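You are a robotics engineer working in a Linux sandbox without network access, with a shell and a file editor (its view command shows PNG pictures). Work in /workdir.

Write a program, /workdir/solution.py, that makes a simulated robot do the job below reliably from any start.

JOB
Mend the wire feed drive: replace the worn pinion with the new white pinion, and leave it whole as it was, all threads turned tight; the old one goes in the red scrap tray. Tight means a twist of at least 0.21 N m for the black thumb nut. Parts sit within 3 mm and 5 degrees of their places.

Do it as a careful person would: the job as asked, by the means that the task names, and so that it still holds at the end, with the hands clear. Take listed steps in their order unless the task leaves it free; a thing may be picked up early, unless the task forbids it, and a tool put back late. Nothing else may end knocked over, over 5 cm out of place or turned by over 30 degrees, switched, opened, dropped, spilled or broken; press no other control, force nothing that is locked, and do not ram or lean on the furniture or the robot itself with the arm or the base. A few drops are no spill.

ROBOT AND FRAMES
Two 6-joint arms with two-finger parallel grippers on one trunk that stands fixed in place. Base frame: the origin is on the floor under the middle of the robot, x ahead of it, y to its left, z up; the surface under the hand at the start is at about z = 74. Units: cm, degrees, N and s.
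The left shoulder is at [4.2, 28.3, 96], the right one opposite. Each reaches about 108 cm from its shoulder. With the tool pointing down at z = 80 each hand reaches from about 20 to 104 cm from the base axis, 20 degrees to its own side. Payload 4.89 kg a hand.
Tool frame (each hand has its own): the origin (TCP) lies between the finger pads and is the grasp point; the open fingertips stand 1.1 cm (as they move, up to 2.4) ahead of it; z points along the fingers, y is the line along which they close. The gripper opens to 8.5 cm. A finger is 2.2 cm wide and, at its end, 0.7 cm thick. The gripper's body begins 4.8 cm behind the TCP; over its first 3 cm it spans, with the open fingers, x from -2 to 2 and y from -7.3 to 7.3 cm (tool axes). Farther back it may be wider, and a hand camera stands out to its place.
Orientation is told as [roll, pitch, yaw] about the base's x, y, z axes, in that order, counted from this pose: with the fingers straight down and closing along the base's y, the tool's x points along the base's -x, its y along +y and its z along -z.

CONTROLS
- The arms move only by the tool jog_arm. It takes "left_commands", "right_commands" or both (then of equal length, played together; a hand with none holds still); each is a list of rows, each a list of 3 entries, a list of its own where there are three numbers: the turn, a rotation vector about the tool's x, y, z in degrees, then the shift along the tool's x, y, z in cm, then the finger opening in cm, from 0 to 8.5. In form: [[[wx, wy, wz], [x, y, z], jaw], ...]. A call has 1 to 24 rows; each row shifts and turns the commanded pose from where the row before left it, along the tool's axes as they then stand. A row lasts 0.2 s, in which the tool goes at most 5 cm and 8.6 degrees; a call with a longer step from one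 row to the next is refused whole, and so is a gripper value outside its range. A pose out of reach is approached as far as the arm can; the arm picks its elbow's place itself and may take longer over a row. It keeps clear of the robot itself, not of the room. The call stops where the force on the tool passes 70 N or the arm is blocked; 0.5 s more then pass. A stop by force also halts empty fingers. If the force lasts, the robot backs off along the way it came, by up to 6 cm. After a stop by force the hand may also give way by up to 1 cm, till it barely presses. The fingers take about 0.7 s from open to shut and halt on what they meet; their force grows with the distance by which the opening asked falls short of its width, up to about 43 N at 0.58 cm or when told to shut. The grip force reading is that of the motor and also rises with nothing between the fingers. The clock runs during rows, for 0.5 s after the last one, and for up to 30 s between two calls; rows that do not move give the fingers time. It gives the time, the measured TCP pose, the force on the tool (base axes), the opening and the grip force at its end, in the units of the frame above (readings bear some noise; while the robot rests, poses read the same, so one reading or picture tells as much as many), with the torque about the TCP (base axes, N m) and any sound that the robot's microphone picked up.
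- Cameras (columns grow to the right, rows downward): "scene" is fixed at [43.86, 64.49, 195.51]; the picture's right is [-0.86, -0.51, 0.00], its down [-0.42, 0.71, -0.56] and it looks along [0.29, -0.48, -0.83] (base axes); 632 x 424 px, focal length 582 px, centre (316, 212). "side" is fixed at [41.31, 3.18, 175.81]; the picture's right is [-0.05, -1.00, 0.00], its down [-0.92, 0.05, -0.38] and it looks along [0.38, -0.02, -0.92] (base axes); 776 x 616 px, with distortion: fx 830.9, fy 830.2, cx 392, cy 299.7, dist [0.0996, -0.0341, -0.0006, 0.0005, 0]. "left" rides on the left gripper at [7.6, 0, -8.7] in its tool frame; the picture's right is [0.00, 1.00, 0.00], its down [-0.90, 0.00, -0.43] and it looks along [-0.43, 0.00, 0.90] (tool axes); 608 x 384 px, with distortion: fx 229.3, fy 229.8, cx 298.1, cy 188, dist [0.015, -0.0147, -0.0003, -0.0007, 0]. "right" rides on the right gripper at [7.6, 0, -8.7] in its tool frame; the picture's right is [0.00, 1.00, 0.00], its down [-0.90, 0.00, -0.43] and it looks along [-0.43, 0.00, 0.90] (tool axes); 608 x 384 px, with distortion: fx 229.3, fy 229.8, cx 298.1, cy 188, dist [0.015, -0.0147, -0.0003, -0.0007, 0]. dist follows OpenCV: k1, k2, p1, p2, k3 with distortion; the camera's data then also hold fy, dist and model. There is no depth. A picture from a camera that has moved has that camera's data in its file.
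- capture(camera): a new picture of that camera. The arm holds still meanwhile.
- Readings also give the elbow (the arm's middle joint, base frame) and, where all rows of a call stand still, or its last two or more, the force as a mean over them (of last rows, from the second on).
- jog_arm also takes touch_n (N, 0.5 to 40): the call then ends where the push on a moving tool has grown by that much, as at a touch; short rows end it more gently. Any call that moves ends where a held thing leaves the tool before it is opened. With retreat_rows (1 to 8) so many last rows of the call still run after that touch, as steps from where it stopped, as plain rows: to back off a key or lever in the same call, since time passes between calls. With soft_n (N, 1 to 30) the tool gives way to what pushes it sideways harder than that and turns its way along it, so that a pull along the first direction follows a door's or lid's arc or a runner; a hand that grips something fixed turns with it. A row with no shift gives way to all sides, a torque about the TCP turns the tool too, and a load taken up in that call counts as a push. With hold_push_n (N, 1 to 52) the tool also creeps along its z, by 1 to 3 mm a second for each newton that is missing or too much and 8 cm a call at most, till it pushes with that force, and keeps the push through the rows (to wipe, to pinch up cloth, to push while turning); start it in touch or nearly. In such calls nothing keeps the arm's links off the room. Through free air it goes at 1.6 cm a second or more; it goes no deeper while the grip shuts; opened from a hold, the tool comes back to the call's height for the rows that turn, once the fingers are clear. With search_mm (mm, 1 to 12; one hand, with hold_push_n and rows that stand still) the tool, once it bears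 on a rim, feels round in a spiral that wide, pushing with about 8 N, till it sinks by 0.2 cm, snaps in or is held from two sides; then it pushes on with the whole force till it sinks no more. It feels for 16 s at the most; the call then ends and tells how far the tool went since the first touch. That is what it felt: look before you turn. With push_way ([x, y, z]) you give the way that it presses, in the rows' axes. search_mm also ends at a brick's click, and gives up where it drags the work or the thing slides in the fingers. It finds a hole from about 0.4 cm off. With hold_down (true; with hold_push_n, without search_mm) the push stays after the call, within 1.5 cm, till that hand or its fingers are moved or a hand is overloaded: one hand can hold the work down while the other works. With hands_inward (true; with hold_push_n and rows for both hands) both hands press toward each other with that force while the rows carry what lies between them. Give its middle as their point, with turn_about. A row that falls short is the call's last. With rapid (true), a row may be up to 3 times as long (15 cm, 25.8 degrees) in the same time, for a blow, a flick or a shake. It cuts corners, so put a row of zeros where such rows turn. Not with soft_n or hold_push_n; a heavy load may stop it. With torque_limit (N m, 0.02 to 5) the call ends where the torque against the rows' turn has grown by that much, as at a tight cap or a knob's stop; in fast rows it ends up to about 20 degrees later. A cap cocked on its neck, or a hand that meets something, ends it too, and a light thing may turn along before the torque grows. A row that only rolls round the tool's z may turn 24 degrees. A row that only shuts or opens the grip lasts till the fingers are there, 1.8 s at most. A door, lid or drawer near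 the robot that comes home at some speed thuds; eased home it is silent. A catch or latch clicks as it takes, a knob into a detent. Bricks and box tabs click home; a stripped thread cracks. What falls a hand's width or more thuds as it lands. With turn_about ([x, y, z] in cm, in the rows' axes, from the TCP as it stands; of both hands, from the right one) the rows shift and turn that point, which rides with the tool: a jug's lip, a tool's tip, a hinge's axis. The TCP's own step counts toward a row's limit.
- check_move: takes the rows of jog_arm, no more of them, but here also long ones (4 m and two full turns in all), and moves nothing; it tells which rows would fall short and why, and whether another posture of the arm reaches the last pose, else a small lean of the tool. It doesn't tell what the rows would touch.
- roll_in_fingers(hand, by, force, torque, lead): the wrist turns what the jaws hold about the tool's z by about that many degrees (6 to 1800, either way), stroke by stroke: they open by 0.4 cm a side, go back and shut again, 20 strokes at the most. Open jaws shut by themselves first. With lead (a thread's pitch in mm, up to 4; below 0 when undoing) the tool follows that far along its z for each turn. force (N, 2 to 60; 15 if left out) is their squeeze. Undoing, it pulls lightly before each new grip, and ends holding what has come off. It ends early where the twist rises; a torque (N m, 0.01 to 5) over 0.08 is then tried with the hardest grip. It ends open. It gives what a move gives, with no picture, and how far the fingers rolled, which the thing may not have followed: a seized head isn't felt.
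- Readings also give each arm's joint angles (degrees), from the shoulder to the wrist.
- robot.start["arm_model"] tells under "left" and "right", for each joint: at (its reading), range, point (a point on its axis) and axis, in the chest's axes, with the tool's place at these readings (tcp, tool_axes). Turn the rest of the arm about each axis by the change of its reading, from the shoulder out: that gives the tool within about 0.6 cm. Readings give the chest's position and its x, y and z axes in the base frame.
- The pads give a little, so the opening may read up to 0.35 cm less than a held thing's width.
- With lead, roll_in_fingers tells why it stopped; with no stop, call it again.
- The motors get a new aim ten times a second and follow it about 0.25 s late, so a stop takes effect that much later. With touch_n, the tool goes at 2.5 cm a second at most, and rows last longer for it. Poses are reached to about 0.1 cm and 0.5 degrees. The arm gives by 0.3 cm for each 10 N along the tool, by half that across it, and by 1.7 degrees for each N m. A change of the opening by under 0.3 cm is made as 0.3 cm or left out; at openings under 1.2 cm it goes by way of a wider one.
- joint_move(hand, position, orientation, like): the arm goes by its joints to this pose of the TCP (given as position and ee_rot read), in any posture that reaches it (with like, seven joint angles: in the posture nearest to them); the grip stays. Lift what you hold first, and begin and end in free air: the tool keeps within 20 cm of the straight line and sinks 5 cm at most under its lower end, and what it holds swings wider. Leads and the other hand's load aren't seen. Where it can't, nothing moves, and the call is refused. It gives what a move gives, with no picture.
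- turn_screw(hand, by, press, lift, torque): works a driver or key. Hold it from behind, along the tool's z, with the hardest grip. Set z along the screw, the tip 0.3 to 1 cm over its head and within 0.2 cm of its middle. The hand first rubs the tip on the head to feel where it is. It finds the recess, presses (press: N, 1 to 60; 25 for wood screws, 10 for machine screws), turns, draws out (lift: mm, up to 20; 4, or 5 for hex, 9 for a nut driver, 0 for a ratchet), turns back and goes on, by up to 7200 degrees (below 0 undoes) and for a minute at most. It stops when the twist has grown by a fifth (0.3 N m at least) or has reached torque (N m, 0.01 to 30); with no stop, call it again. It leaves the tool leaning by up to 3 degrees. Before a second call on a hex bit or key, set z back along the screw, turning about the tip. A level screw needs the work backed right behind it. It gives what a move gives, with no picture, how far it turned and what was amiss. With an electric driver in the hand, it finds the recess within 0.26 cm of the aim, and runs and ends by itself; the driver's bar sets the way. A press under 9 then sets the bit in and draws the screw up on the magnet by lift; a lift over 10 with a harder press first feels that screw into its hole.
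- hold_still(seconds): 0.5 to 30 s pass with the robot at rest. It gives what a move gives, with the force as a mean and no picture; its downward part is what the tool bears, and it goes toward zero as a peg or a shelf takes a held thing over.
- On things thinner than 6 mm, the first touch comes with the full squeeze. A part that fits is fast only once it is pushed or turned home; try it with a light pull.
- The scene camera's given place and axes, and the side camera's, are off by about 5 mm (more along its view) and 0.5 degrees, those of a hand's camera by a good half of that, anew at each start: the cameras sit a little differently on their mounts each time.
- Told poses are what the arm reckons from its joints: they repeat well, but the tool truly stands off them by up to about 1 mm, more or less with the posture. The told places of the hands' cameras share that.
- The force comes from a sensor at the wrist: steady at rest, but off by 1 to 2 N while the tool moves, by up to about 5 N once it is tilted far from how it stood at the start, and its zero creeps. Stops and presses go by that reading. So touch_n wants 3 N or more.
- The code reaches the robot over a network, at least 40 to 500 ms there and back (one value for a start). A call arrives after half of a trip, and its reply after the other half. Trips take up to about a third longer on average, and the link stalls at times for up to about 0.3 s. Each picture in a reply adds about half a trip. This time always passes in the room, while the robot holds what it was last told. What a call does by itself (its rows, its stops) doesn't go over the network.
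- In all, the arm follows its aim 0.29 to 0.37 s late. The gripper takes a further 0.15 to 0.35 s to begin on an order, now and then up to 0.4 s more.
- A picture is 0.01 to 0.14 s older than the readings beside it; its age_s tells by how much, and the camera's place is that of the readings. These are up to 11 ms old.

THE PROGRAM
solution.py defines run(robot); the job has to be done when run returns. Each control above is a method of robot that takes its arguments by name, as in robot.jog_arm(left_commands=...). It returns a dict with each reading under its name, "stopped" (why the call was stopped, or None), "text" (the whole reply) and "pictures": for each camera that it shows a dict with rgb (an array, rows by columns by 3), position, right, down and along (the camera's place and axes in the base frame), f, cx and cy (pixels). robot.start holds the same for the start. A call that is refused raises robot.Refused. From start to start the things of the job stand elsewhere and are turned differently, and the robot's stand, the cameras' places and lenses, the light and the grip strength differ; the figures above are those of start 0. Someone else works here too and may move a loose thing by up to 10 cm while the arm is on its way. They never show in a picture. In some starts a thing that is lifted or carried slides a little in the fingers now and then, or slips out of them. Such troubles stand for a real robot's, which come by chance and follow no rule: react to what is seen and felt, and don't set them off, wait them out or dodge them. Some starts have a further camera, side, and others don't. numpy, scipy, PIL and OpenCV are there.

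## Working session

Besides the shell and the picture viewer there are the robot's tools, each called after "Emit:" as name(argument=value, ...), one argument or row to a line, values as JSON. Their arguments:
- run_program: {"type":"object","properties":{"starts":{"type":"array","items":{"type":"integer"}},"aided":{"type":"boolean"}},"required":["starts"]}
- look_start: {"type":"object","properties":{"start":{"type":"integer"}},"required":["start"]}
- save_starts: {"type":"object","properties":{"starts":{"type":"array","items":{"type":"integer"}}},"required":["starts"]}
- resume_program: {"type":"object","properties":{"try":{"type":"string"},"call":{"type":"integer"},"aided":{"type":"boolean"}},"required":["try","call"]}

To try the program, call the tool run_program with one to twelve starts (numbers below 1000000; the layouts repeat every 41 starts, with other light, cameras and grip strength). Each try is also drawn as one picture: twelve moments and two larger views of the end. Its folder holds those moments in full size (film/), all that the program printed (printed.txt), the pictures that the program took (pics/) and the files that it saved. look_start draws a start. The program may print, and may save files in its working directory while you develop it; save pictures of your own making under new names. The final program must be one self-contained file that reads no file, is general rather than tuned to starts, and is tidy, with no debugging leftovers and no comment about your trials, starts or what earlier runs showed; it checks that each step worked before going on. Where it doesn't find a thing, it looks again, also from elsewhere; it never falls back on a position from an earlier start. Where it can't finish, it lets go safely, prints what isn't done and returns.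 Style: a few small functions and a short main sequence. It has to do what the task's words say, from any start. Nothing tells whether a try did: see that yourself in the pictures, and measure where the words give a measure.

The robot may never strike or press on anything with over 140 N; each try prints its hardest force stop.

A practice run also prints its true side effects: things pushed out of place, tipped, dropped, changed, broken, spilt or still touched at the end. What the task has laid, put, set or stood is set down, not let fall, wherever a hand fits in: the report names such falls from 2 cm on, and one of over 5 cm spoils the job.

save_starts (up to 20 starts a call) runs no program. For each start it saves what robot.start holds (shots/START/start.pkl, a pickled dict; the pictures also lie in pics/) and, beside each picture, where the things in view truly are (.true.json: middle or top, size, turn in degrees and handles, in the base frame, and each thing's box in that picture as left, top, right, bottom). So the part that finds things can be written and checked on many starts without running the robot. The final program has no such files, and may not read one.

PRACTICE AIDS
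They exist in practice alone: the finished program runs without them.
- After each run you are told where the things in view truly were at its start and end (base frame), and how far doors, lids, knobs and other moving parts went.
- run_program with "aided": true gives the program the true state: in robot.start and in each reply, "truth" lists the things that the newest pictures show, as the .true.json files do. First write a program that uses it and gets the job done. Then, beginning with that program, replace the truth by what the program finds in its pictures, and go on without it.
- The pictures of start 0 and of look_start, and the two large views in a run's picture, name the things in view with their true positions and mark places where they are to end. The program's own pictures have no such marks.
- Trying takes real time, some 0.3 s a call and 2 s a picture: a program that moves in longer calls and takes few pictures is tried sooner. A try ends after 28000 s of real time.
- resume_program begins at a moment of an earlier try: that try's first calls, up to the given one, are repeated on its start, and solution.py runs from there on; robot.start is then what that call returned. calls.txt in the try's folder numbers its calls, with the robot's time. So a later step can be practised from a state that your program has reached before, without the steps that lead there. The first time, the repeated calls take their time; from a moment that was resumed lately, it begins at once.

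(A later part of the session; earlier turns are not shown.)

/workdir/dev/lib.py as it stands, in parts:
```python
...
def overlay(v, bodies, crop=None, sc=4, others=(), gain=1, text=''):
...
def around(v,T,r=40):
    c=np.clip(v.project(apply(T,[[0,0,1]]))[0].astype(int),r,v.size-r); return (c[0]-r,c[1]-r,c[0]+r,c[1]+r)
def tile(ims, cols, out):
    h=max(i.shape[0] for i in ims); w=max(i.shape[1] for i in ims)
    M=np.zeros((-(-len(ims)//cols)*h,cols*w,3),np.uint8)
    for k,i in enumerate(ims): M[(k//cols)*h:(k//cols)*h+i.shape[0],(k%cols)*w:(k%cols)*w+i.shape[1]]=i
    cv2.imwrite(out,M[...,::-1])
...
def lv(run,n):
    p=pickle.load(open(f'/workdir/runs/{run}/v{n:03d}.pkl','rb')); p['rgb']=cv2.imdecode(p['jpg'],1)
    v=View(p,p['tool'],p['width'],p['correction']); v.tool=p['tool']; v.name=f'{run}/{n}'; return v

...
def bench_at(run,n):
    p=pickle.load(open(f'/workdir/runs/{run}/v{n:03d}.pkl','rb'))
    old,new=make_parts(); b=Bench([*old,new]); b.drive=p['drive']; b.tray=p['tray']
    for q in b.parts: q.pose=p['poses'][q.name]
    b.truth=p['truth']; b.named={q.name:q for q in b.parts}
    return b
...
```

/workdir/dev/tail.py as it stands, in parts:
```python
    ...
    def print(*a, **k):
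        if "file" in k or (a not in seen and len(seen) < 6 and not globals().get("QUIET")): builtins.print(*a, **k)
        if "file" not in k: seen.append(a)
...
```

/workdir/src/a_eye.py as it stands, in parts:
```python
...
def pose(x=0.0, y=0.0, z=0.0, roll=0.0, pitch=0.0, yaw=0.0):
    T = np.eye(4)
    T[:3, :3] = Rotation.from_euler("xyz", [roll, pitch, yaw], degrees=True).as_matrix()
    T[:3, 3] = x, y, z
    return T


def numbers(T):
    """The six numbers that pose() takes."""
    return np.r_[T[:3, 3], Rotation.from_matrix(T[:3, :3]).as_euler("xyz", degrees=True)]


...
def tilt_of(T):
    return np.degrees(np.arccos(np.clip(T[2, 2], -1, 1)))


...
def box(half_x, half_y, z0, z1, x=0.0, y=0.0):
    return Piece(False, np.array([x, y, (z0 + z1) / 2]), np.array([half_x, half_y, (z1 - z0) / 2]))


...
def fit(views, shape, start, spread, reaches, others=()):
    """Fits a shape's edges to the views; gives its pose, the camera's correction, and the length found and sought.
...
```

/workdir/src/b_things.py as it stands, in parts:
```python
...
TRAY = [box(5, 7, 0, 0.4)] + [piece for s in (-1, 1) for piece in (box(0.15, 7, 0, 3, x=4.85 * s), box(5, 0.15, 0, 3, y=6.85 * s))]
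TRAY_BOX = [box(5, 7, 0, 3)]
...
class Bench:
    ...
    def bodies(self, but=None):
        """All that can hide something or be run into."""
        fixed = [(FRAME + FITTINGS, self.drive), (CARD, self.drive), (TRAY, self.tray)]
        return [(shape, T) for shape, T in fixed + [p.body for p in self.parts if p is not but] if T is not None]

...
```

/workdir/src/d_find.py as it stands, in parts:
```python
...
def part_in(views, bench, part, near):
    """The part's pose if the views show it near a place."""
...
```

Emit:
run_program(
  starts=[105,111,97,93],
  aided=true,
)

```text
start 105: the program ran to its end; ended at 1246 s after 555 calls; force stops 0; side effects: none; picture: runs/016_start105/film.png
truly, at the start (base frame, cm): white pinion middle [89.8, 25.9, 74.9], turned -119.0 degrees; brass wire guide middle [84.8, 0.0, 83.1], turned -90.0 degrees; red bearing bar middle [82.0, 0.0, 84.9], turned -90.0 degrees; steel feed roller middle [82.0, 3.2, 83.1], turned -90.0 degrees; steel feed roller middle [82.0, -3.2, 83.1], turned -90.0 degrees; black thumb nut middle [82.0, 3.2, 86.2], turned -90.0 degrees; black thumb nut middle [82.0, -3.2, 86.2], turned -90.0 degrees; worn pinion middle [82.0, 0.0, 82.0], turned -90.0 degrees; scrap top [85.0, -32.0, 74.4], turned -90.0 degrees
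truly, at the end (base frame, cm): white pinion middle [82.0, 0.0, 82.0], turned -64.0 degrees; brass wire guide middle [84.9, 0.0, 83.1], turned -90.0 degrees; red bearing bar middle [82.0, 0.0, 84.9], turned -90.0 degrees; steel feed roller middle [82.0, 3.2, 83.1], turned -90.0 degrees; steel feed roller middle [82.0, -3.2, 83.1], turned -90.0 degrees; blue pinion cap middle [82.0, 0.0, 83.6], turned -90.0 degrees; black thumb nut middle [82.0, 3.2, 86.2], turned 17.0 degrees; black thumb nut middle [82.0, -3.2, 86.2], turned 116.0 degrees; worn pinion middle [84.7, -32.4, 75.3], turned -90.0 degrees; scrap top [85.0, -32.0, 74.4], turned -90.0 degrees
solution.py:755: UserWarning: Gimbal lock detected. Setting third angle to zero since it is not possible to uniquely determine all angles.
  show_ranks(RANKS, bench, part); RANKS.clear()  #DEV
the fingers missed the worn pinion

start 111: the program ran to its end; ended at 1137 s after 518 calls; force stops 0; side effects: none; picture: runs/016_start111/film.png
truly, at the start (base frame, cm): white pinion middle [74.0, 7.4, 74.9], turned -51.0 degrees; brass wire guide middle [89.9, 10.0, 83.1], turned -90.0 degrees; red bearing bar middle [87.0, 10.0, 84.9], turned -90.0 degrees; steel feed roller middle [87.0, 13.2, 83.1], turned -90.0 degrees; steel feed roller middle [87.0, 6.8, 83.1], turned -90.0 degrees; black thumb nut middle [87.0, 13.2, 86.2], turned -90.0 degrees; black thumb nut middle [87.0, 6.8, 86.2], turned -90.0 degrees; worn pinion middle [87.0, 10.0, 82.0], turned -90.0 degrees; scrap top [90.0, -22.0, 74.4], turned -90.0 degrees
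truly, at the end (base frame, cm): white pinion middle [87.0, 10.0, 82.0], turned -43.0 degrees; brass wire guide middle [89.9, 10.0, 83.1], turned -90.0 degrees; red bearing bar middle [87.0, 10.0, 84.9], turned -90.0 degrees; steel feed roller middle [87.0, 13.2, 83.1], turned -90.0 degrees; steel feed roller middle [87.0, 6.8, 83.1], turned -91.0 degrees; blue pinion cap middle [87.0, 10.0, 83.6], turned -90.0 degrees; black thumb nut middle [87.0, 13.2, 86.2], turned 120.0 degrees; black thumb nut middle [87.0, 6.8, 86.2], turned 11.0 degrees; worn pinion middle [89.6, -22.4, 75.3], turned -90.0 degrees; scrap top [90.0, -22.0, 74.4], turned -90.0 degrees
solution.py:755: UserWarning: Gimbal lock detected. Setting third angle to zero since it is not possible to uniquely determine all angles.
  show_ranks(RANKS, bench, part); RANKS.clear()  #DEV

start 97: the program ran to its end; ended at 824 s after 400 calls; force stops 0; side effects: none; picture: runs/016_start97/film.png
truly, at the start (base frame, cm): white pinion middle [78.5, -4.5, 74.9], turned -49.0 degrees; brass wire guide middle [74.9, 10.0, 83.1], turned -90.0 degrees; red bearing bar middle [72.0, 10.0, 84.9], turned -90.0 degrees; steel feed roller middle [72.0, 13.2, 83.1], turned -90.0 degrees; steel feed roller middle [72.0, 6.8, 83.1], turned -90.0 degrees; black thumb nut middle [72.0, 13.2, 86.2], turned -90.0 degrees; black thumb nut middle [72.0, 6.8, 86.2], turned -90.0 degrees; worn pinion middle [72.0, 10.0, 82.0], turned -90.0 degrees; scrap top [75.0, -22.0, 74.4], turned -90.0 degrees; red scrap tray middle [75.0, -22.0, 75.5], turned -90.0 degrees
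truly, at the end (base frame, cm): white pinion middle [78.5, -4.5, 74.9], turned -49.0 degrees; brass wire guide middle [43.3, 2.0, 75.1], turned -90.0 degrees; red bearing bar middle [43.9, 14.0, 74.5], turned -90.0 degrees; steel feed roller middle [49.9, 26.0, 75.2], turned -90.0 degrees; steel feed roller middle [57.9, 19.9, 75.2], turned -90.0 degrees; blue pinion cap middle [57.9, -0.1, 74.6], turned -90.0 degrees; black thumb nut middle [51.9, 5.9, 74.8], turned 137.0 degrees; black thumb nut middle [52.0, 14.0, 74.8], turned 44.0 degrees; worn pinion middle [58.0, -8.1, 74.9], turned -90.0 degrees; scrap top [75.0, -22.0, 74.4], turned -90.0 degrees
solution.py:755: UserWarning: Gimbal lock detected. Setting third angle to zero since it is not possible to uniquely determine all angles.
  show_ranks(RANKS, bench, part); RANKS.clear()  #DEV
the fingers missed the white pinion
the fingers missed the white pinion
the fingers missed the white pinion
the fingers missed the white pinion
the fingers missed the white pinion
the fingers missed the white pinion

start 93: the program ran to its end; ended at 823 s after 401 calls; force stops 0; side effects: none; picture: runs/016_start93/film.png
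truly, at the start (base frame, cm): white pinion middle [87.1, 18.1, 74.9], turned -36.0 degrees; brass wire guide middle [79.8, 0.0, 83.1], turned -90.0 degrees; red bearing bar middle [77.0, 0.0, 84.9], turned -90.0 degrees; steel feed roller middle [77.0, 3.2, 83.1], turned -90.0 degrees; steel feed roller middle [77.0, -3.2, 83.1], turned -90.0 degrees; black thumb nut middle [77.0, 3.2, 86.2], turned -90.0 degrees; black thumb nut middle [77.0, -3.2, 86.2], turned -90.0 degrees; worn pinion middle [77.0, 0.0, 82.0], turned -90.0 degrees; scrap top [80.0, -32.0, 74.4], turned -90.0 degrees; red scrap tray middle [80.0, -32.0, 75.5], turned -90.0 degrees
truly, at the end (base frame, cm): white pinion middle [87.1, 18.1, 74.9], turned -36.0 degrees; brass wire guide middle [48.3, -7.8, 75.1], turned -90.0 degrees; red bearing bar middle [49.0, 4.0, 74.5], turned -90.0 degrees; steel feed roller middle [54.9, 16.0, 75.2], turned -90.0 degrees; steel feed roller middle [63.0, 10.1, 75.2], turned -90.0 degrees; blue pinion cap middle [63.0, -10.0, 74.6], turned -90.0 degrees; black thumb nut middle [57.0, -3.9, 74.8], turned 43.0 degrees; black thumb nut middle [56.9, 4.2, 74.8], turned 142.0 degrees; worn pinion middle [54.9, -14.0, 74.9], turned -90.0 degrees; scrap top [80.0, -32.0, 74.4], turned -90.0 degrees
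solution.py:755: UserWarning: Gimbal lock detected. Setting third angle to zero since it is not possible to uniquely determine all angles.
  show_ranks(RANKS, bench, part); RANKS.clear()  #DEV
the fingers missed the white pinion
the fingers missed the white pinion
the fingers missed the white pinion
the fingers missed the white pinion
the fingers missed the white pinion
the fingers missed the white pinion
```

```bash
cd /workdir; python dev/ev.py 016_start97 0 700 | cut -c1-170; grep -a -B6 "missed the white" runs/016_start97/log.txt | cut -c1-170 | head -40
```

```text
0 == find_drive []
5 drive_in [(301, array([71.99, 9.81, 73.99, 0. , 0. , 0.01])), (147, array([ 71.95, 9.81, 74.05, 0. , 0. , 179.41]))]
21 calibrate [71.9 9.94 74. 0. 0. -0.09] [ 0.15 -0.22 -0.08 -0.22 -0.1 -0.02] 1894.176325168974 2326.917633087571
29 calibrate [71.9 9.94 74.01 0. 0. -0.09] [ 0.15 -0.22 -0.09 -0.22 -0.1 -0.02] 1895.3656494609868 2326.9065106419944
31 == find_tray []
38 tray [ 74.77 -22.44 74.01 0. 0. 0.04]
53 calibrate [ 74.74 -22.12 74.01 0. 0. -0.05] [ 0.14 0.16 -1.03 -0.05 0.27 0.2 ] 401.3784807235298 513.1220338236357
53 == take_off ['right thumb nut']
150 unscrewed 2429.4993018695395
170 v13 found right thumb nut (-20.0,4.0,0.0) tilt 0 s102 f0.85 n44 c0.90 | true (-19.9,4.0,0.8) 0
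170 == take_off ['left thumb nut']
252 unscrewed 2161.9923204692395
272 v16 found left thumb nut (-20.1,-4.1,-0.0) tilt 0 s99 f0.82 n44 c0.90 | true (-20.0,-4.1,0.8) 0
272 == take_off ['bearing bar']
307 v19 found bearing bar (-28.1,4.0,-0.0) tilt 0 s352 f0.93 n182 c0.90 | true (-28.0,4.0,0.5) 0
307 == take_off ['right feed roller']
349 v22 found right feed roller (-14.1,9.9,0.0) tilt 0 s241 f0.81 n125 c0.77 | true (-14.0,9.9,1.2) 0
349 == take_off ['left feed roller']
388 v25 found left feed roller (-22.2,15.9,0.0) tilt 0 s241 f0.81 n126 c0.76 | true (-22.0,16.0,1.2) 0
388 == take_off ['wire guide']
424 v28 found wire guide (-28.1,-8.0,0.0) tilt 0 s158 f0.84 n77 c0.87 | true (-28.6,-8.0,1.1) 0
424 == take_off ['cap']
461 v31 found cap (-14.1,-10.1,-0.0) tilt 0 s62 f0.83 n27 c0.95 | true (-14.0,-10.1,0.6) 0
461 == take_off ['worn pinion']
496 v34 found worn pinion (-14.0,-18.1,0.0) tilt 0 s73 f0.66 n30 c0.82 | true (-13.9,-18.1,0.9) 0
496 == put_on ['white pinion']
532 v41 found white pinion (-5.7,-0.5,8.7) tilt 114 s25 f0.61 n13 c0.66 | true (6.6,-14.4,0.9) 0
540 turn up white pinion 33 [ 65.31 9.41 83.87 0. -30. -0.01] 2.84 [ 0. 0. 0. -0. 60. 90.]
548 v42 TROUBLE the fingers missed the white pinion [ -6.61 -0.46 9.84 -0. -30.2 0.09]
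555 v44 found white pinion (-5.5,-1.5,8.7) tilt 119 s27 f0.73 n11 c0.84 | true (6.6,-14.4,0.9) 0
564 turn up white pinion 78 [ 65.46 8.48 83.75 0. -30. -0.58] 2.84 [ 0. 0. 0. -0. 60. 90.]
574 v45 TROUBLE the fingers missed the white pinion [ -6.49 -1.52 9.84 0.2 -29.9 -0.51]
581 v47 found white pinion (-6.2,-1.5,8.9) tilt 127 s22 f0.69 n11 c0.75 | true (6.6,-14.4,0.9) 0
589 turn up white pinion 102 [ 65.1 8.69 84.01 0. -15. -89.96] 2.93 [ 0. 0. 0. -30. 0. 90.]
598 v48 TROUBLE the fingers missed the white pinion [ -6.77 -1.25 10.03 0.1 -14.7 -89.81]
607 v50 found white pinion (-6.0,-0.5,8.7) tilt 114 s27 f0.55 n20 c0.56 | true (6.6,-14.4,0.9) 0
615 turn up white pinion 88 [65.1 9.42 83.9 0. 0. 90.08] 2.69 [ 0. 0. 0. 30. 0. 90.]
624 v51 TROUBLE the fingers missed the white pinion [-6.8 -0.56 9.9 -0.2 -0.1 89.99]
633 v53 found white pinion (-6.9,0.3,8.7) tilt 114 s26 f0.53 n18 c0.53 | true (-13.9,-18.1,0.9) 0
641 turn up white pinion 73 [ 64.07 10.21 83.87 -0. -30. -0.11] 2.84 [ 0. 0. 0. -0. 60. 90.]
649 v54 TROUBLE the fingers missed the white pinion [ -7.88 0.31 9.92 0.1 -29.9 -0.11]
656 v56 found white pinion (-6.7,0.7,8.7) tilt 114 s20 f0.55 n15 c0.66 | true (-13.9,-18.1,0.9) 0
663 turn up white pinion 73 [ 64.35 10.64 83.87 0. -30. -0.35] 2.84 [ 0. 0. 0. -0. 60. 90.]
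671 v57 TROUBLE the fingers missed the white pinion [ -7.51 0.66 9.88 -0.5 -29.9 0.19]
678 v59 found white pinion (-6.2,0.0,8.7) tilt 114 s30 f0.55 n23 c0.54 | true (6.6,-14.4,0.9) 0
684 turn up white pinion 93 [65.89 9.95 83.87 0. 30. -0.61] 2.84 [ 0. 0. 0. -0. 60. 90.]
694 v60 TROUBLE the fingers missed the white pinion [-6.05 -0.01 9.84 0.3 30. -0.51]
 540.4       . l [55.84 10.02 99.41 -0.1   0.1  -0.1 ] w 8.51 F [0.3, 0.1, 0.5] T 0.02   
 540.4 view 42
 540.4 turn up white pinion 33 [ 65.31   9.41  83.87   0.   -30.    -0.01] 2.84 [ 0.  0.  0. -0. 60. 90.]
 543.8       . l [ 63.65   9.33  86.95   0.   -30.2   -0.1 ] w 3.95 F [-0.3, 0.2, 1.8] T -0.01   
 547.0       . l [ 65.3    9.49  83.85   0.   -30.2    0.  ] w 3.95 F [-0.3, 0.7, 1.7] T -0.06 {'touch_n': 8}  
 548.5       . l [ 65.29   9.49  83.85   0.   -30.2    0.  ] w 0.0 F [-0.2, 1.2, 1.6] T -0.09   
 548.5 TROUBLE the fingers missed the white pinion [ -6.61  -0.46   9.84  -0.   -30.2    0.09]
--
 564.3       . l [55.93  9.98 99.51 -0.1  -0.1  -0.1 ] w 8.51 F [0.0, 0.0, -0.3] T 0.0   
 564.3 view 45
 564.3 turn up white pinion 78 [ 65.46   8.48  83.75   0.   -30.    -0.58] 2.84 [ 0.  0.  0. -0. 60. 90.]
 567.5       . l [ 62.2    8.48  89.36   0.3  -29.9   -0.6 ] w 3.89 F [-0.7, 0.8, 1.2] T -0.07   
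 572.7       . l [ 65.41   8.43  83.86   0.3  -29.9   -0.6 ] w 3.89 F [-0.8, 0.8, 1.2] T -0.05 {'touch_n': 8}  
 574.2       . l [ 65.41   8.43  83.85   0.2  -29.9   -0.6 ] w 0.0 F [-0.5, 0.6, 1.5] T -0.05   
 574.2 TROUBLE the fingers missed the white pinion [ -6.49  -1.52   9.84   0.2  -29.9   -0.51]
--
 589.1       . l [55.94  9.98 99.52  0.    0.2   0.  ] w 8.51 F [0.1, 0.2, 0.0] T 0.01   
 589.1 view 48
 589.1 turn up white pinion 102 [ 65.1    8.69  84.01   0.   -15.   -89.96] 2.93 [  0.   0.   0. -30.   0.  90.]
 594.1       . l [ 65.06   9.59  87.39  -0.1  -15.1  -89.9 ] w 4.09 F [-0.5, 0.1, 0.9] T 0.04   
 597.2       . l [ 65.14   8.72  84.05  -0.1  -15.1  -89.9 ] w 4.09 F [-0.8, 0.1, 0.6] T 0.05 {'touch_n': 8}  
 598.7       . l [ 65.13   8.7   84.04   0.1  -14.7  -89.9 ] w 0.0 F [-0.5, -0.1, 0.3] T 0.04   
 598.7 TROUBLE the fingers missed the white pinion [ -6.77  -1.25  10.03   0.1  -14.7  -89.81]
--
 615.0       . l [55.89 10.01 99.46 -0.1  -0.1   0.3 ] w 8.48 F [0.2, 0.2, 0.1] T 0.0   
 615.0 view 51
 615.0 turn up white pinion 88 [65.1   9.42 83.9   0.    0.   90.08] 2.69 [ 0.  0.  0. 30.  0. 90.]
 620.0       . l [65.11  9.39 87.36  0.4   0.2  89.9 ] w 3.81 F [-0.3, 0.7, 0.9] T 0.0   
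 623.1       . l [65.08  9.4  83.91 -0.2  -0.1  89.9 ] w 3.81 F [-0.3, 0.3, 0.5] T 0.0 {'touch_n': 8}  
 624.6       . l [65.1   9.39 83.91 -0.2  -0.1  89.9 ] w 0.0 F [-0.3, 0.5, 0.6] T 0.0   
 624.6 TROUBLE the fingers missed the white pinion [-6.8  -0.56  9.9  -0.2  -0.1  89.99]
--
 641.3       . l [55.9   9.98 99.45  0.    0.    0.2 ] w 8.51 F [-0.2, 0.1, 0.1] T 0.03   
 641.3 view 54
 641.3 turn up white pinion 73 [ 64.07  10.21  83.87  -0.   -30.    -0.11] 2.84 [ 0.  0.  0. -0. 60. 90.]
 644.7       . l [ 62.39  10.14  86.92   0.1  -30.    -0.2 ] w 3.92 F [-0.9, 0.7, 1.3] T -0.04   
 647.8       . l [ 64.02  10.26  83.93   0.1  -29.9   -0.2 ] w 3.92 F [-0.6, 0.9, 1.1] T -0.06 {'touch_n': 8}  
 649.3       . l [ 64.02  10.26  83.93   0.1  -29.9   -0.2 ] w 0.0 F [-0.4, 1.0, 1.6] T -0.06   
 649.3 TROUBLE the fingers missed the white pinion [ -7.88   0.31   9.92   0.1  -29.9   -0.11]
--
```

```bash
cd /workdir && python dev/ev.py 016_start105 | cut -c1-170 | grep -v "== take\|== put"; echo; python dev/ev.py 016_start111 | cut -c1-170 | grep -v "== take\|== put"
```

```text
0 == find_drive []
4 drive_in [(178, array([81.51, -0.14, 73.68, 0. , 0. , -0.78]))]
22 calibrate [81.94 0.08 74. 0. 0. 0.2 ] [ 0.14 0.27 -0.63 -0.13 0.36 -0.34] 1710.9185050883593 2278.347517032509
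30 calibrate [81.94 0.08 74.02 0. 0. 0.2 ] [ 0.14 0.28 -0.65 -0.12 0.36 -0.35] 1712.850881222911 2278.1619123283567
32 == find_tray []
40 tray [ 84.94 -32.17 74.02 0. 0. -0.02]
55 calibrate [ 84.83 -32.1 74.02 0. 0. -0.05] [-0.01 0.26 -1.11 0.19 0.16 0.16] 422.2924382215789 505.9371873046078
148 unscrewed 2163.201919862089
170 v13 found right thumb nut (-20.0,4.0,-0.0) tilt 0 s94 f0.80 n43 c0.88 | true (-19.9,4.0,0.8) 0
267 unscrewed 2428.7975565308952
289 v16 found left thumb nut (-20.1,12.0,0.0) tilt 0 s92 f0.79 n42 c0.87 | true (-20.0,12.0,0.8) 0
324 v19 found bearing bar (-28.0,4.0,-0.0) tilt 0 s345 f0.90 n186 c0.91 | true (-27.9,3.9,0.5) 0
367 v22 found right feed roller (-14.0,-2.1,0.0) tilt 0 s195 f0.73 n108 c0.79 | true (-13.9,-2.1,1.2) 0
407 v25 found left feed roller (-22.1,-8.2,0.0) tilt 0 s205 f0.75 n110 c0.81 | true (-22.1,-8.2,1.2) 0
445 v28 found wire guide (-28.1,16.1,0.0) tilt 0 s149 f0.81 n75 c0.87 | true (-28.6,16.0,1.1) 0
483 v31 found cap (-14.0,-10.0,-0.0) tilt 0 s57 f0.79 n25 c0.97 | true (-14.0,-10.0,0.6) 0
511 set down worn pinion height -0.15
522 v34 found worn pinion (-26.0,-16.1,0.0) tilt 0 s64 f0.60 n29 c0.81 | true (-25.9,-16.2,0.9) 0
608 v50 found white pinion (7.9,25.9,0.0) tilt 0 s98 f0.71 n46 c0.96 | true (8.0,25.8,0.9) 0
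629 insert white pinion (0, 0) height 0.04 
637 v52 found white pinion (-0.1,-0.0,7.2) tilt 0 s47 f0.68 n5 c0.95 | true (0.1,-0.1,8.0) 0
653 v54 found cap (-14.0,-10.0,-0.0) tilt 0 s56 f0.75 n26 c0.97 | true (-14.0,-10.0,0.6) 0
670 insert cap (0, 0) height 0.15 
672 cap ['', '', 'snap'] 0.016329169212212946
681 v56 found cap (-0.0,-0.0,9.0) tilt 0 s41 f0.79 n0 c0.96 | true (0.1,-0.1,9.6) 0
688 v58 found wire guide (-28.1,16.1,-0.0) tilt 0 s151 f0.84 n74 c0.89 | true (-28.6,16.0,1.1) 0
711 insert wire guide (0, 0) height 0.03 
718 v60 found wire guide (3.5,-0.0,8.0) tilt 0 s108 f0.81 n18 c0.84 | true (3.0,-0.1,9.1) 0
724 v62 found left feed roller (-22.1,-8.1,0.0) tilt 0 s186 f0.71 n103 c0.79 | true (-22.1,-8.2,1.2) 0
747 insert left feed roller (0, 0) height 0.04 
756 v64 found left feed roller (-0.0,3.2,8.0) tilt 0 s75 f0.62 n24 c0.94 | true (0.1,3.1,9.1) 0
776 v66 found right feed roller (-14.0,-2.1,0.0) tilt 0 s192 f0.72 n106 c0.79 | true (-13.9,-2.1,1.2) 0
798 insert right feed roller (0, 0) height 0.06 
806 v68 found right feed roller (-0.1,-3.2,7.9) tilt 0 s88 f0.65 n26 c0.94 | true (0.1,-3.3,9.1) 0
826 v70 found bearing bar (-28.0,4.0,0.0) tilt 0 s352 f0.93 n187 c0.92 | true (-27.9,3.9,0.5) 0
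851 insert bearing bar (0, 0) height 0.01 
860 v72 found bearing bar (-0.0,-0.0,10.4) tilt 0 s223 f0.74 n44 c0.92 | true (0.1,-0.1,10.9) 0
871 v74 found left thumb nut (-20.1,12.0,0.0) tilt 0 s98 f0.82 n44 c0.88 | true (-20.0,12.0,0.8) 0
887 insert left thumb nut (0, 0) height 0.73 
1007 v76 found left thumb nut (0.0,3.2,11.4) tilt 0 s78 f0.69 n18 c0.97 | true (0.1,3.1,12.2) 0
1016 v78 found right thumb nut (-20.0,4.0,0.0) tilt 0 s98 f0.82 n44 c0.88 | true (-19.9,4.0,0.8) 0
1033 insert right thumb nut (0, 0) height 0.79 
1151 v80 found right thumb nut (-0.0,-3.2,11.4) tilt 0 s76 f0.64 n20 c0.95 | true (0.1,-3.3,12.2) 0
1151 == scrap ['worn pinion']
1163 tray [ 84.6 -32.2 74.02 0. 0. -0.12]
1169 v83 found worn pinion (-26.4,-16.2,1.9) tilt 180 s40 f0.59 n11 c0.79 | true (-25.9,-16.2,0.9) 0
1174 turn up worn pinion 99 [ 55.65 -16.71 76.82 0. -30. 90. ] 2.84 [ 0. 0. 0. 0. 60. -90.]
1185 v84 TROUBLE the fingers missed the worn pinion [-26.37 -16.7 2.82 -0.3 -30. 90.3 ]
1192 tray [ 84.69 -32.16 74.02 0. 0. 0.06]
1205 v89 found worn pinion (-23.0,-6.7,0.0) tilt 0 s51 f0.56 n26 c0.82 | true (-23.1,-6.9,0.9) 0
1232 tray [ 84.68 -32.2 74.02 0. 0. -0.02]
1238 v92 found worn pinion (2.4,-32.5,1.2) tilt 2 s73 f0.72 n34 c0.98 | true (2.6,-32.5,1.3) 0
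1245 END 0

0 == find_drive []
5 drive_in [(135, array([86.61, 10.23, 73.92, 0. , 0. , -0.17])), (109, array([ 86.23, 10.28, 74.17, 0. , 0. , 179.76]))]
21 calibrate [87.01 10.05 74. 0. 0. 0.07] [-0.11 0.1 -0.15 -0.09 -0.06 -0.12] 1568.9164684586492 2328.6963980004025
29 calibrate [87.02 10.05 73.99 0. 0. 0.08] [-0.11 0.09 -0.14 -0.1 -0.06 -0.13] 1567.9089073612347 2328.5908807437554
31 == find_tray []
39 tray [ 90.28 -22.11 73.99 0. 0. 0.28]
54 calibrate [ 90.13 -22.04 73.99 0. 0. 0.09] [-0.08 -0. -0.42 0.49 0.03 -0.04] 401.01726822004855 519.7533161255983
151 unscrewed 2430.602094400419
171 v13 found right thumb nut (-19.9,4.0,-0.0) tilt 0 s88 f0.74 n41 c0.87 | true (-19.9,4.0,0.8) 0
257 unscrewed 2163.500698135245
277 v16 found left thumb nut (-27.9,4.1,0.0) tilt 0 s80 f0.71 n36 c0.88 | true (-27.9,4.1,0.8) 0
312 v19 found bearing bar (-13.9,14.0,-0.0) tilt 0 s309 f0.80 n175 c0.92 | true (-13.9,13.9,0.5) 0
355 v22 found right feed roller (-24.0,-4.0,0.0) tilt 0 s145 f0.60 n91 c0.78 | true (-24.0,-4.0,1.2) 0
395 v25 found left feed roller (-23.9,12.0,0.0) tilt 0 s154 f0.61 n95 c0.77 | true (-23.9,12.0,1.2) 0
429 v28 found wire guide (-13.9,-7.9,0.0) tilt 0 s139 f0.76 n72 c0.89 | true (-14.5,-8.0,1.1) 0
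466 v31 found cap (-22.0,-12.1,-0.0) tilt 0 s47 f0.67 n21 c0.96 | true (-22.0,-12.1,0.6) 0
503 v34 found worn pinion (-28.0,-18.0,0.0) tilt 0 s50 f0.54 n24 c0.78 | true (-28.0,-18.1,0.9) 0
539 v41 found white pinion (-13.0,-2.6,0.0) tilt 0 s96 f0.73 n50 c0.98 | true (-13.0,-2.6,0.9) 0
562 insert white pinion (0, 0) height 0.01 
570 v43 found white pinion (-0.0,0.0,7.2) tilt 0 s26 f0.59 n0 c0.97 | true (-0.0,-0.1,8.0) 0
585 v45 found cap (-22.0,-12.1,-0.0) tilt 0 s49 f0.70 n21 c0.97 | true (-22.0,-12.1,0.6) 0
602 insert cap (0, 0) height 0.01 snap
604 cap ['', 'snap', ''] -0.010503232429883269
613 v47 found cap (-0.0,0.0,9.0) tilt 0 s41 f0.77 n-2 c0.96 | true (-0.0,-0.1,9.6) 0
618 v49 found wire guide (-13.9,-7.9,0.0) tilt 0 s133 f0.74 n67 c0.89 | true (-14.5,-8.0,1.1) 0
637 insert wire guide (0, 0) height 0.29 
644 v51 found wire guide (3.5,-0.0,8.0) tilt 0 s73 f0.68 n8 c0.84 | true (2.9,-0.1,9.1) 0
651 v53 found left feed roller (-23.9,12.0,0.0) tilt 0 s163 f0.63 n99 c0.78 | true (-23.9,12.0,1.2) 0
674 insert left feed roller (0, 0) height 0.0 
682 v55 found left feed roller (-0.1,3.2,8.0) tilt 0 s41 f0.54 n19 c0.92 | true (-0.0,3.1,9.1) 0
702 v57 found right feed roller (-24.0,-4.0,0.0) tilt 0 s153 f0.62 n92 c0.78 | true (-24.0,-4.0,1.2) 0
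726 insert right feed roller (0, 0) height 0.0 
735 v59 found right feed roller (-0.0,-3.2,8.0) tilt 0 s38 f0.55 n15 c0.93 | true (-0.0,-3.2,9.1) 0
753 v61 found bearing bar (-13.9,14.0,0.0) tilt 0 s310 f0.82 n171 c0.91 | true (-13.9,13.9,0.5) 0
779 insert bearing bar (0, 0) height -0.01 
787 v63 found bearing bar (0.1,0.0,10.4) tilt 0 s199 f0.68 n43 c0.92 | true (-0.0,-0.1,10.9) 0
796 v65 found left thumb nut (-27.9,4.1,-0.0) tilt 0 s80 f0.71 n37 c0.88 | true (-27.9,4.1,0.8) 0
812 insert left thumb nut (0, 0) height 0.73 
932 v67 found left thumb nut (0.0,3.2,11.4) tilt 0 s64 f0.62 n15 c0.96 | true (-0.0,3.1,12.2) 0
942 v69 found right thumb nut (-20.0,4.0,-0.0) tilt 0 s78 f0.70 n35 c0.88 | true (-19.9,4.0,0.8) 0
957 insert right thumb nut (0, 0) height 1.14 
960 insert right thumb nut (0.16, 0) height 1.24 
963 insert right thumb nut (-0.16, 0) height 1.18 
967 insert right thumb nut (0, 0.16) height 1.31 
970 insert right thumb nut (0, -0.16) height 0.77 
1080 v71 found right thumb nut (0.0,-3.2,11.4) tilt 0 s62 f0.62 n13 c0.95 | true (-0.0,-3.2,12.2) 0
1080 == scrap ['worn pinion']
1092 tray [ 89.68 -22.17 73.99 0. 0. 0.02]
1098 v74 found worn pinion (-27.9,-17.8,-0.0) tilt 0 s32 f0.47 n16 c0.81 | true (-28.0,-18.1,0.9) 0
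1124 tray [ 89.75 -22.15 73.99 0. 0. 0.13]
1129 v77 found worn pinion (2.4,-32.4,1.1) tilt 2 s70 f0.65 n36 c1.00 | true (2.5,-32.5,1.3) 0
1136 END 0
```

```bash
cd /workdir && python dev/ev.py 016_start93 480 600 | cut -c1-170; grep -a "guess white" runs/016_start97/log.txt | head -12 | cut -c1-170; cat > dev/see.py <<'E'
from lib import *
import lib
# see.py run n name : re-run the recogniser on views n-1,n and draw the best guesses
run,n,name=sys.argv[1],int(sys.argv[2]),sys.argv[3]
b=bench_at(run,n); p=b.named[name]; views=[lv(run,n-1),lv(run,n)]
ranks=[]; lib.show_ranks=lambda r,*a: ranks.extend(r)
near=(views[0].tool+views[1].tool)/2
T=lib.part_in(views,b,p,near); ranks.sort(key=lambda r:-r[0]); ims=[]
for r in ranks[:int(sys.argv[4]) if len(sys.argv)>4 else 2]:
    print('s%.0f/%.0f f%.2f u%.0f c%.2f-%.2f t%.0f'%(r[0],r[6],r[1],r[2],r[3],r[5],tilt_of(r[4])), numbers(inv(b.drive)@r[4]).round(2))
    for v in views:
        c=around(v,r[4],36); ims+=[overlay(v,[],c,4,gain=1.3),overlay(v,[(p.shape,r[4])],c,4,b.bodies(but=p),gain=1.3)]
tile(ims,4,'/workdir/v/a.png')
E
cd dev; python see.py 016_start97 41 'white pinion' 2>&1 | grep -v Warn
```

```text
490 == take_off ['worn pinion']
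497 v34 found worn pinion (-22.0,-14.0,0.0) tilt 0 s78 f0.73 n29 c0.75 | true (-22.0,-14.1,0.9) 0
497 == put_on ['white pinion']
520 v39 found white pinion (-5.8,-0.7,8.7) tilt 114 s18 f0.58 n17 c0.36 | true (-22.0,-14.1,0.9) 0
529 turn up white pinion 33 [ 70.26 -0.56 83.9 -0. -30. 0.08] 2.84 [ 0. 0. 0. -0. 60. 90.]
537 v40 TROUBLE the fingers missed the white pinion [ -6.72 -0.67 9.84 -0.1 -29.9 0.63]
544 v42 found white pinion (-5.6,0.5,8.7) tilt 114 s22 f0.58 n13 c0.79 | true (-22.0,-14.1,0.9) 0
553 turn up white pinion 60 [70.96 0.62 83.93 0. 0. -0.02] 2.84 [ 0. 0. 0. -0. 60. 90.]
562 v43 TROUBLE the fingers missed the white pinion [-5.95 0.51 9.9 -0.2 -0.3 0.13]
569 v45 found white pinion (-6.3,-0.3,8.7) tilt 114 s19 f0.60 n10 c0.65 | true (-22.0,-14.1,0.9) 0
577 turn up white pinion 73 [ 69.74 -0.2 83.9 -0. -30. 0.34] 2.84 [ 0. 0. 0. -0. 60. 90.]
585 v46 TROUBLE the fingers missed the white pinion [ -7.24 -0.35 9.81 0. -30.3 0.93]
592 v48 found white pinion (-6.0,-0.3,8.7) tilt 114 s31 f0.62 n20 c0.50 | true (-22.0,-14.1,0.9) 0
599 turn up white pinion 88 [70.17 -0.22 83.93 0. 0. 90.8 ] 2.69 [ 0. 0. 0. 30. 0. 90.]
 505.7   guess white pinion score -5 found 0.32 n 11 colour 0.42 tilt 80 [ -5.92  -3.16   8.42 -70.21  58.18 -71.95] of 15
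 505.7   guess white pinion score -8 found 0.34 n 11 colour 0.00 tilt 98 [  -5.16   -3.74    8.51 -179.91   81.99    0.66] of 15
 505.7   guess white pinion score -9 found 0.27 n 0 colour 0.93 tilt 127 [   4.77   -5.72    8.92 -143.35   42.11   45.45] of 15
 519.6   guess white pinion score 18 found 0.51 n 22 colour 0.43 tilt 82 [ -5.95   1.65   8.37 -74.42  59.01 -76.51] of 13
 519.6   guess white pinion score 7 found 0.45 n 20 colour 0.00 tilt 98 [ -5.26   1.66   9.19 173.52  82.22  -6.6 ] of 13
 519.6   guess white pinion score -6 found 0.32 n 0 colour 0.94 tilt 127 [  4.72   6.02   8.93 144.07  42.7  -45.55] of 13
 532.1   guess white pinion score 25 found 0.61 n 13 colour 0.66 tilt 114 [ -5.69  -0.54   8.67 180.    66.     0.08] of 12
 532.1   guess white pinion score 25 found 0.62 n 13 colour 0.66 tilt 114 [ -5.69   1.25   8.67 180.    66.     0.39] of 12
 532.1   guess white pinion score 20 found 0.60 n 16 colour 0.44 tilt 114 [ -6.31   1.93   9.42 179.07  65.63  -0.57] of 12
 555.3   guess white pinion score 27 found 0.73 n 11 colour 0.84 tilt 119 [  -5.55   -1.48    8.66 -179.44   60.87    0.16] of 15
 555.3   guess white pinion score 25 found 0.56 n 17 colour 0.52 tilt 114 [ -6.87  -0.2    8.67 180.    66.    -0.33] of 15
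 555.3   guess white pinion score 24 found 0.71 n 9 colour 0.83 tilt 119 [ -5.61   1.04   8.72 153.64  57.48 -27.71] of 15
s25/74 f0.61 u14 c0.66-0.52 t114 [ -5.69  -0.54   8.67 180.    66.     0.08]
s25/74 f0.62 u13 c0.66-0.53 t114 [ -5.69   1.25   8.67 180.    66.     0.39]
```

View /workdir/v/a.png

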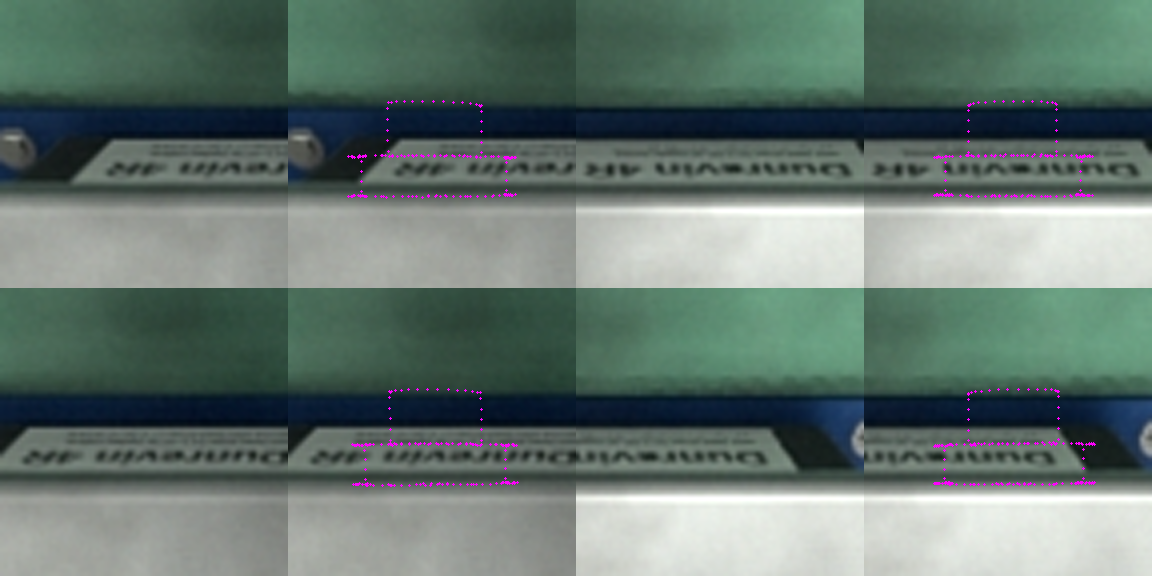

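```bash
cd /workdir/dev && cat > t15.py <<'E'
from lib import *
ims=[]
for run,tr in (('016_start105',(85,-32)),('016_start97',(75,-22))):
    vs=[lv(run,n) for n in (7,8,9,10)]
    T,c,f,s=fit(vs,TRAY_BOX,pose(*tr,74),(1,1,0,0,0,3,.3,.3,.3,.4,.4,.4),(12,9,7,5,4,3,2,2,2))
    print(numbers(T),numbers(c),f,s)
    for v in vs[1:3]:
        v.camera=v.camera@c; v.eye=v.camera[:3,3]
        ims.append(overlay(v,[(TRAY_BOX,T)],around(v,T,100),3))
tile(ims,2,'/workdir/v/a.png')
E
python t15.py
```

```text
[ 84.828 -32.096  74.      0.      0.     -0.059] [-0.017  0.252 -1.096  0.184  0.171  0.176] 422.8367893958716 505.8564883865589
[ 74.743 -22.084  74.      0.      0.      0.011] [ 0.118  0.233 -1.088  0.094  0.312  0.18 ] 411.1859404271721 510.0211712867731
```

View /workdir/v/a.png

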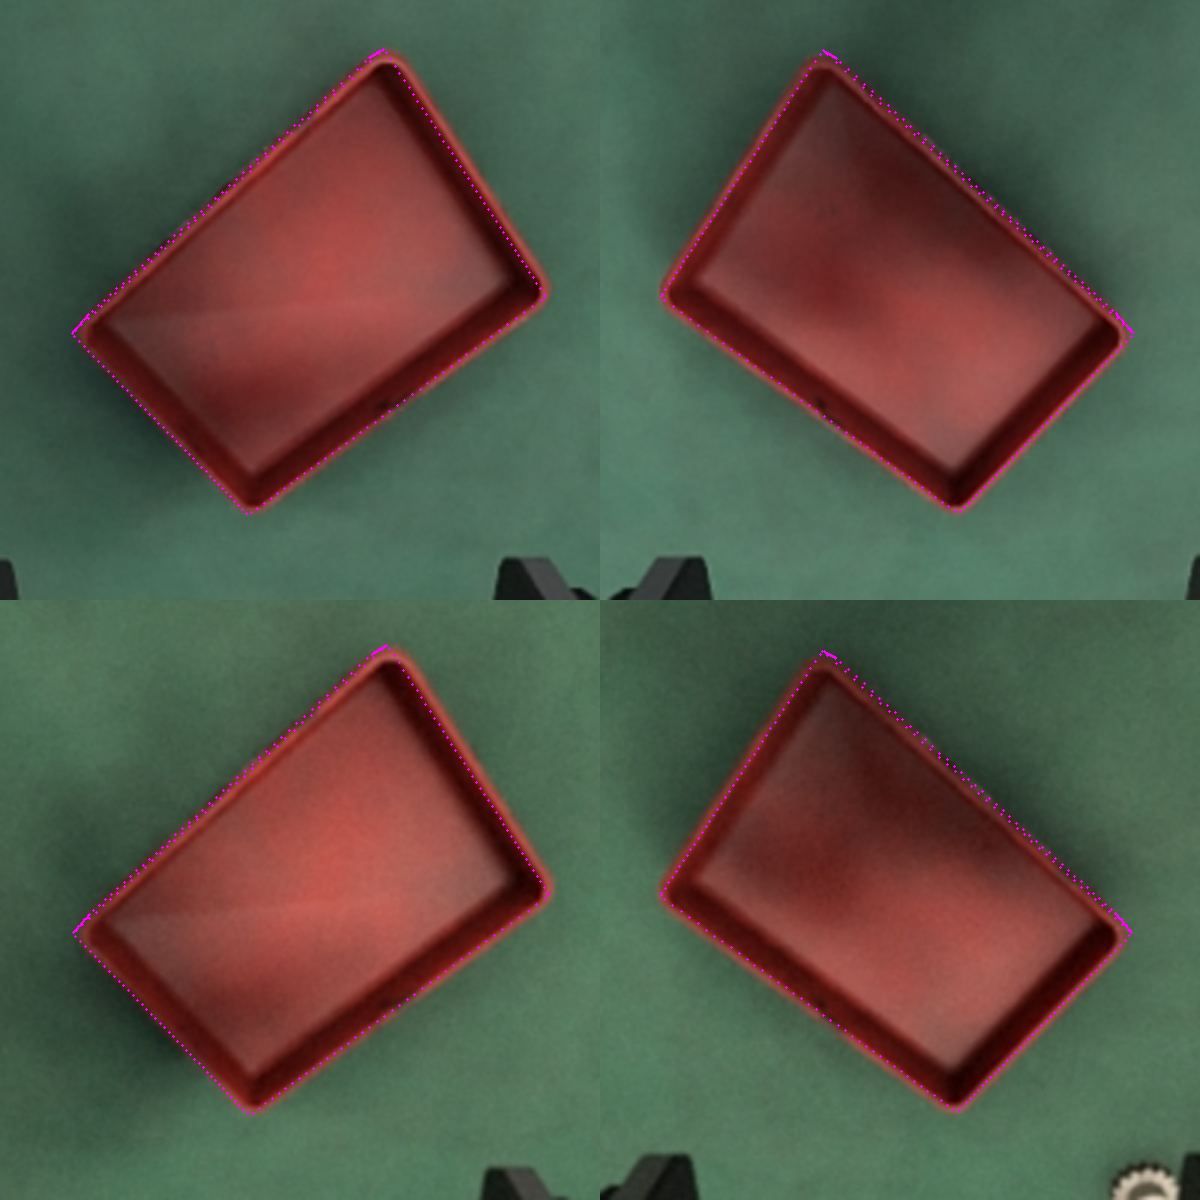

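```bash
cd /workdir/dev && cat > t15.py <<'E'
from lib import *
ims=[]
models={'box':TRAY_BOX,'walls':TRAY,'rims':[box(4.7,6.7,0,0.4),box(4.7,6.7,3,3),box(5,7,3,3)],'inner':[box(4.7,6.7,0,0.4),box(4.7,6.7,3,3)]}
for run,tr in (('016_start105',(85,-32)),('016_start97',(75,-22)),('016_start111',(90,-22)),('016_start93',(80,-32))):
  for name,M in models.items():
    vs=[lv(run,n) for n in (7,8,9,10)]
    T,c,f,s=fit(vs,M,pose(*tr,74)@pose(.3,.3),(1,1,0,0,0,3,.3,.3,.3,.4,.4,.4),(12,9,7,5,4,3,2,2,2))
    print(run,name,(numbers(T)-[*tr,74,0,0,0]).round(2),numbers(c).round(2),round(f/s,2),round(s))
    if name=='walls' and len(ims)<4:
      for v in vs[1:3]:
        v.camera=v.camera@c; v.eye=v.camera[:3,3]
        ims.append(overlay(v,[(M,T)],around(v,T,100),3))
tile(ims,2,'/workdir/v/a.png')
E
python t15.py
```

```text
016_start105 box [-0.17 -0.1   0.    0.    0.   -0.11] [-0.03  0.27 -1.12  0.22  0.2   0.22] 0.83 505
016_start105 walls [-0.04 -0.03  0.    0.    0.   -0.06] [ 0.04  0.21 -0.32  0.28  0.05  0.18] 0.82 834
016_start105 rims [-0.02 -0.04  0.    0.    0.   -0.04] [ 0.08 -0.1  -0.42 -0.5  -0.01  0.09] 0.68 1025
016_start105 inner [-0.06 -0.02  0.    0.    0.   -0.1 ] [ 0.05 -0.14 -0.2  -0.52  0.08  0.2 ] 0.7 757
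016_start97 box [-0.25 -0.08  0.    0.    0.    0.01] [ 0.13  0.24 -1.09  0.11  0.29  0.18] 0.81 510
016_start97 walls [-0.11 -0.03  0.    0.    0.   -0.21] [ 0.26  0.19 -0.31  0.21  0.01  0.26] 0.82 839
016_start97 rims [-0.11 -0.04  0.    0.    0.   -0.03] [ 0.29 -0.06 -0.37 -0.42 -0.05  0.09] 0.69 1033
016_start97 inner [-0.11 -0.03  0.    0.    0.   -0.07] [ 0.26 -0.02 -0.31 -0.34  0.03  0.18] 0.65 757
016_start111 box [ 0.14 -0.03  0.    0.    0.    0.07] [-0.12 -0.01 -0.46  0.44  0.12  0.01] 0.78 520
016_start111 walls [-0.01  0.04  0.    0.    0.    0.08] [ 0.   -0.09  0.3   0.45 -0.11 -0.09] 0.83 858
016_start111 rims [ 0.05 -0.01  0.    0.    0.    0.25] [ 0.05 -0.2   0.03  0.01 -0.12 -0.27] 0.63 1046
016_start111 inner [0.01 0.05 0.   0.   0.   0.11] [-0.01 -0.22  0.28  0.1  -0.08 -0.1 ] 0.67 762
016_start93 box [-0.15 -0.06  0.    0.    0.    0.08] [-0.07  0.32 -0.7   0.22  0.13 -0.12] 0.81 512
016_start93 walls [-0.02 -0.06  0.    0.    0.    0.06] [ 0.03  0.32 -0.02  0.42 -0.06 -0.14] 0.69 843
016_start93 rims [ 0.03 -0.05  0.    0.    0.    0.14] [ 0.06  0.18 -0.18 -0.13 -0.05 -0.24] 0.63 1041
016_start93 inner [-0.02  0.01  0.    0.    0.    0.14] [ 0.01  0.01  0.17 -0.33 -0.06 -0.22] 0.68 770
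```

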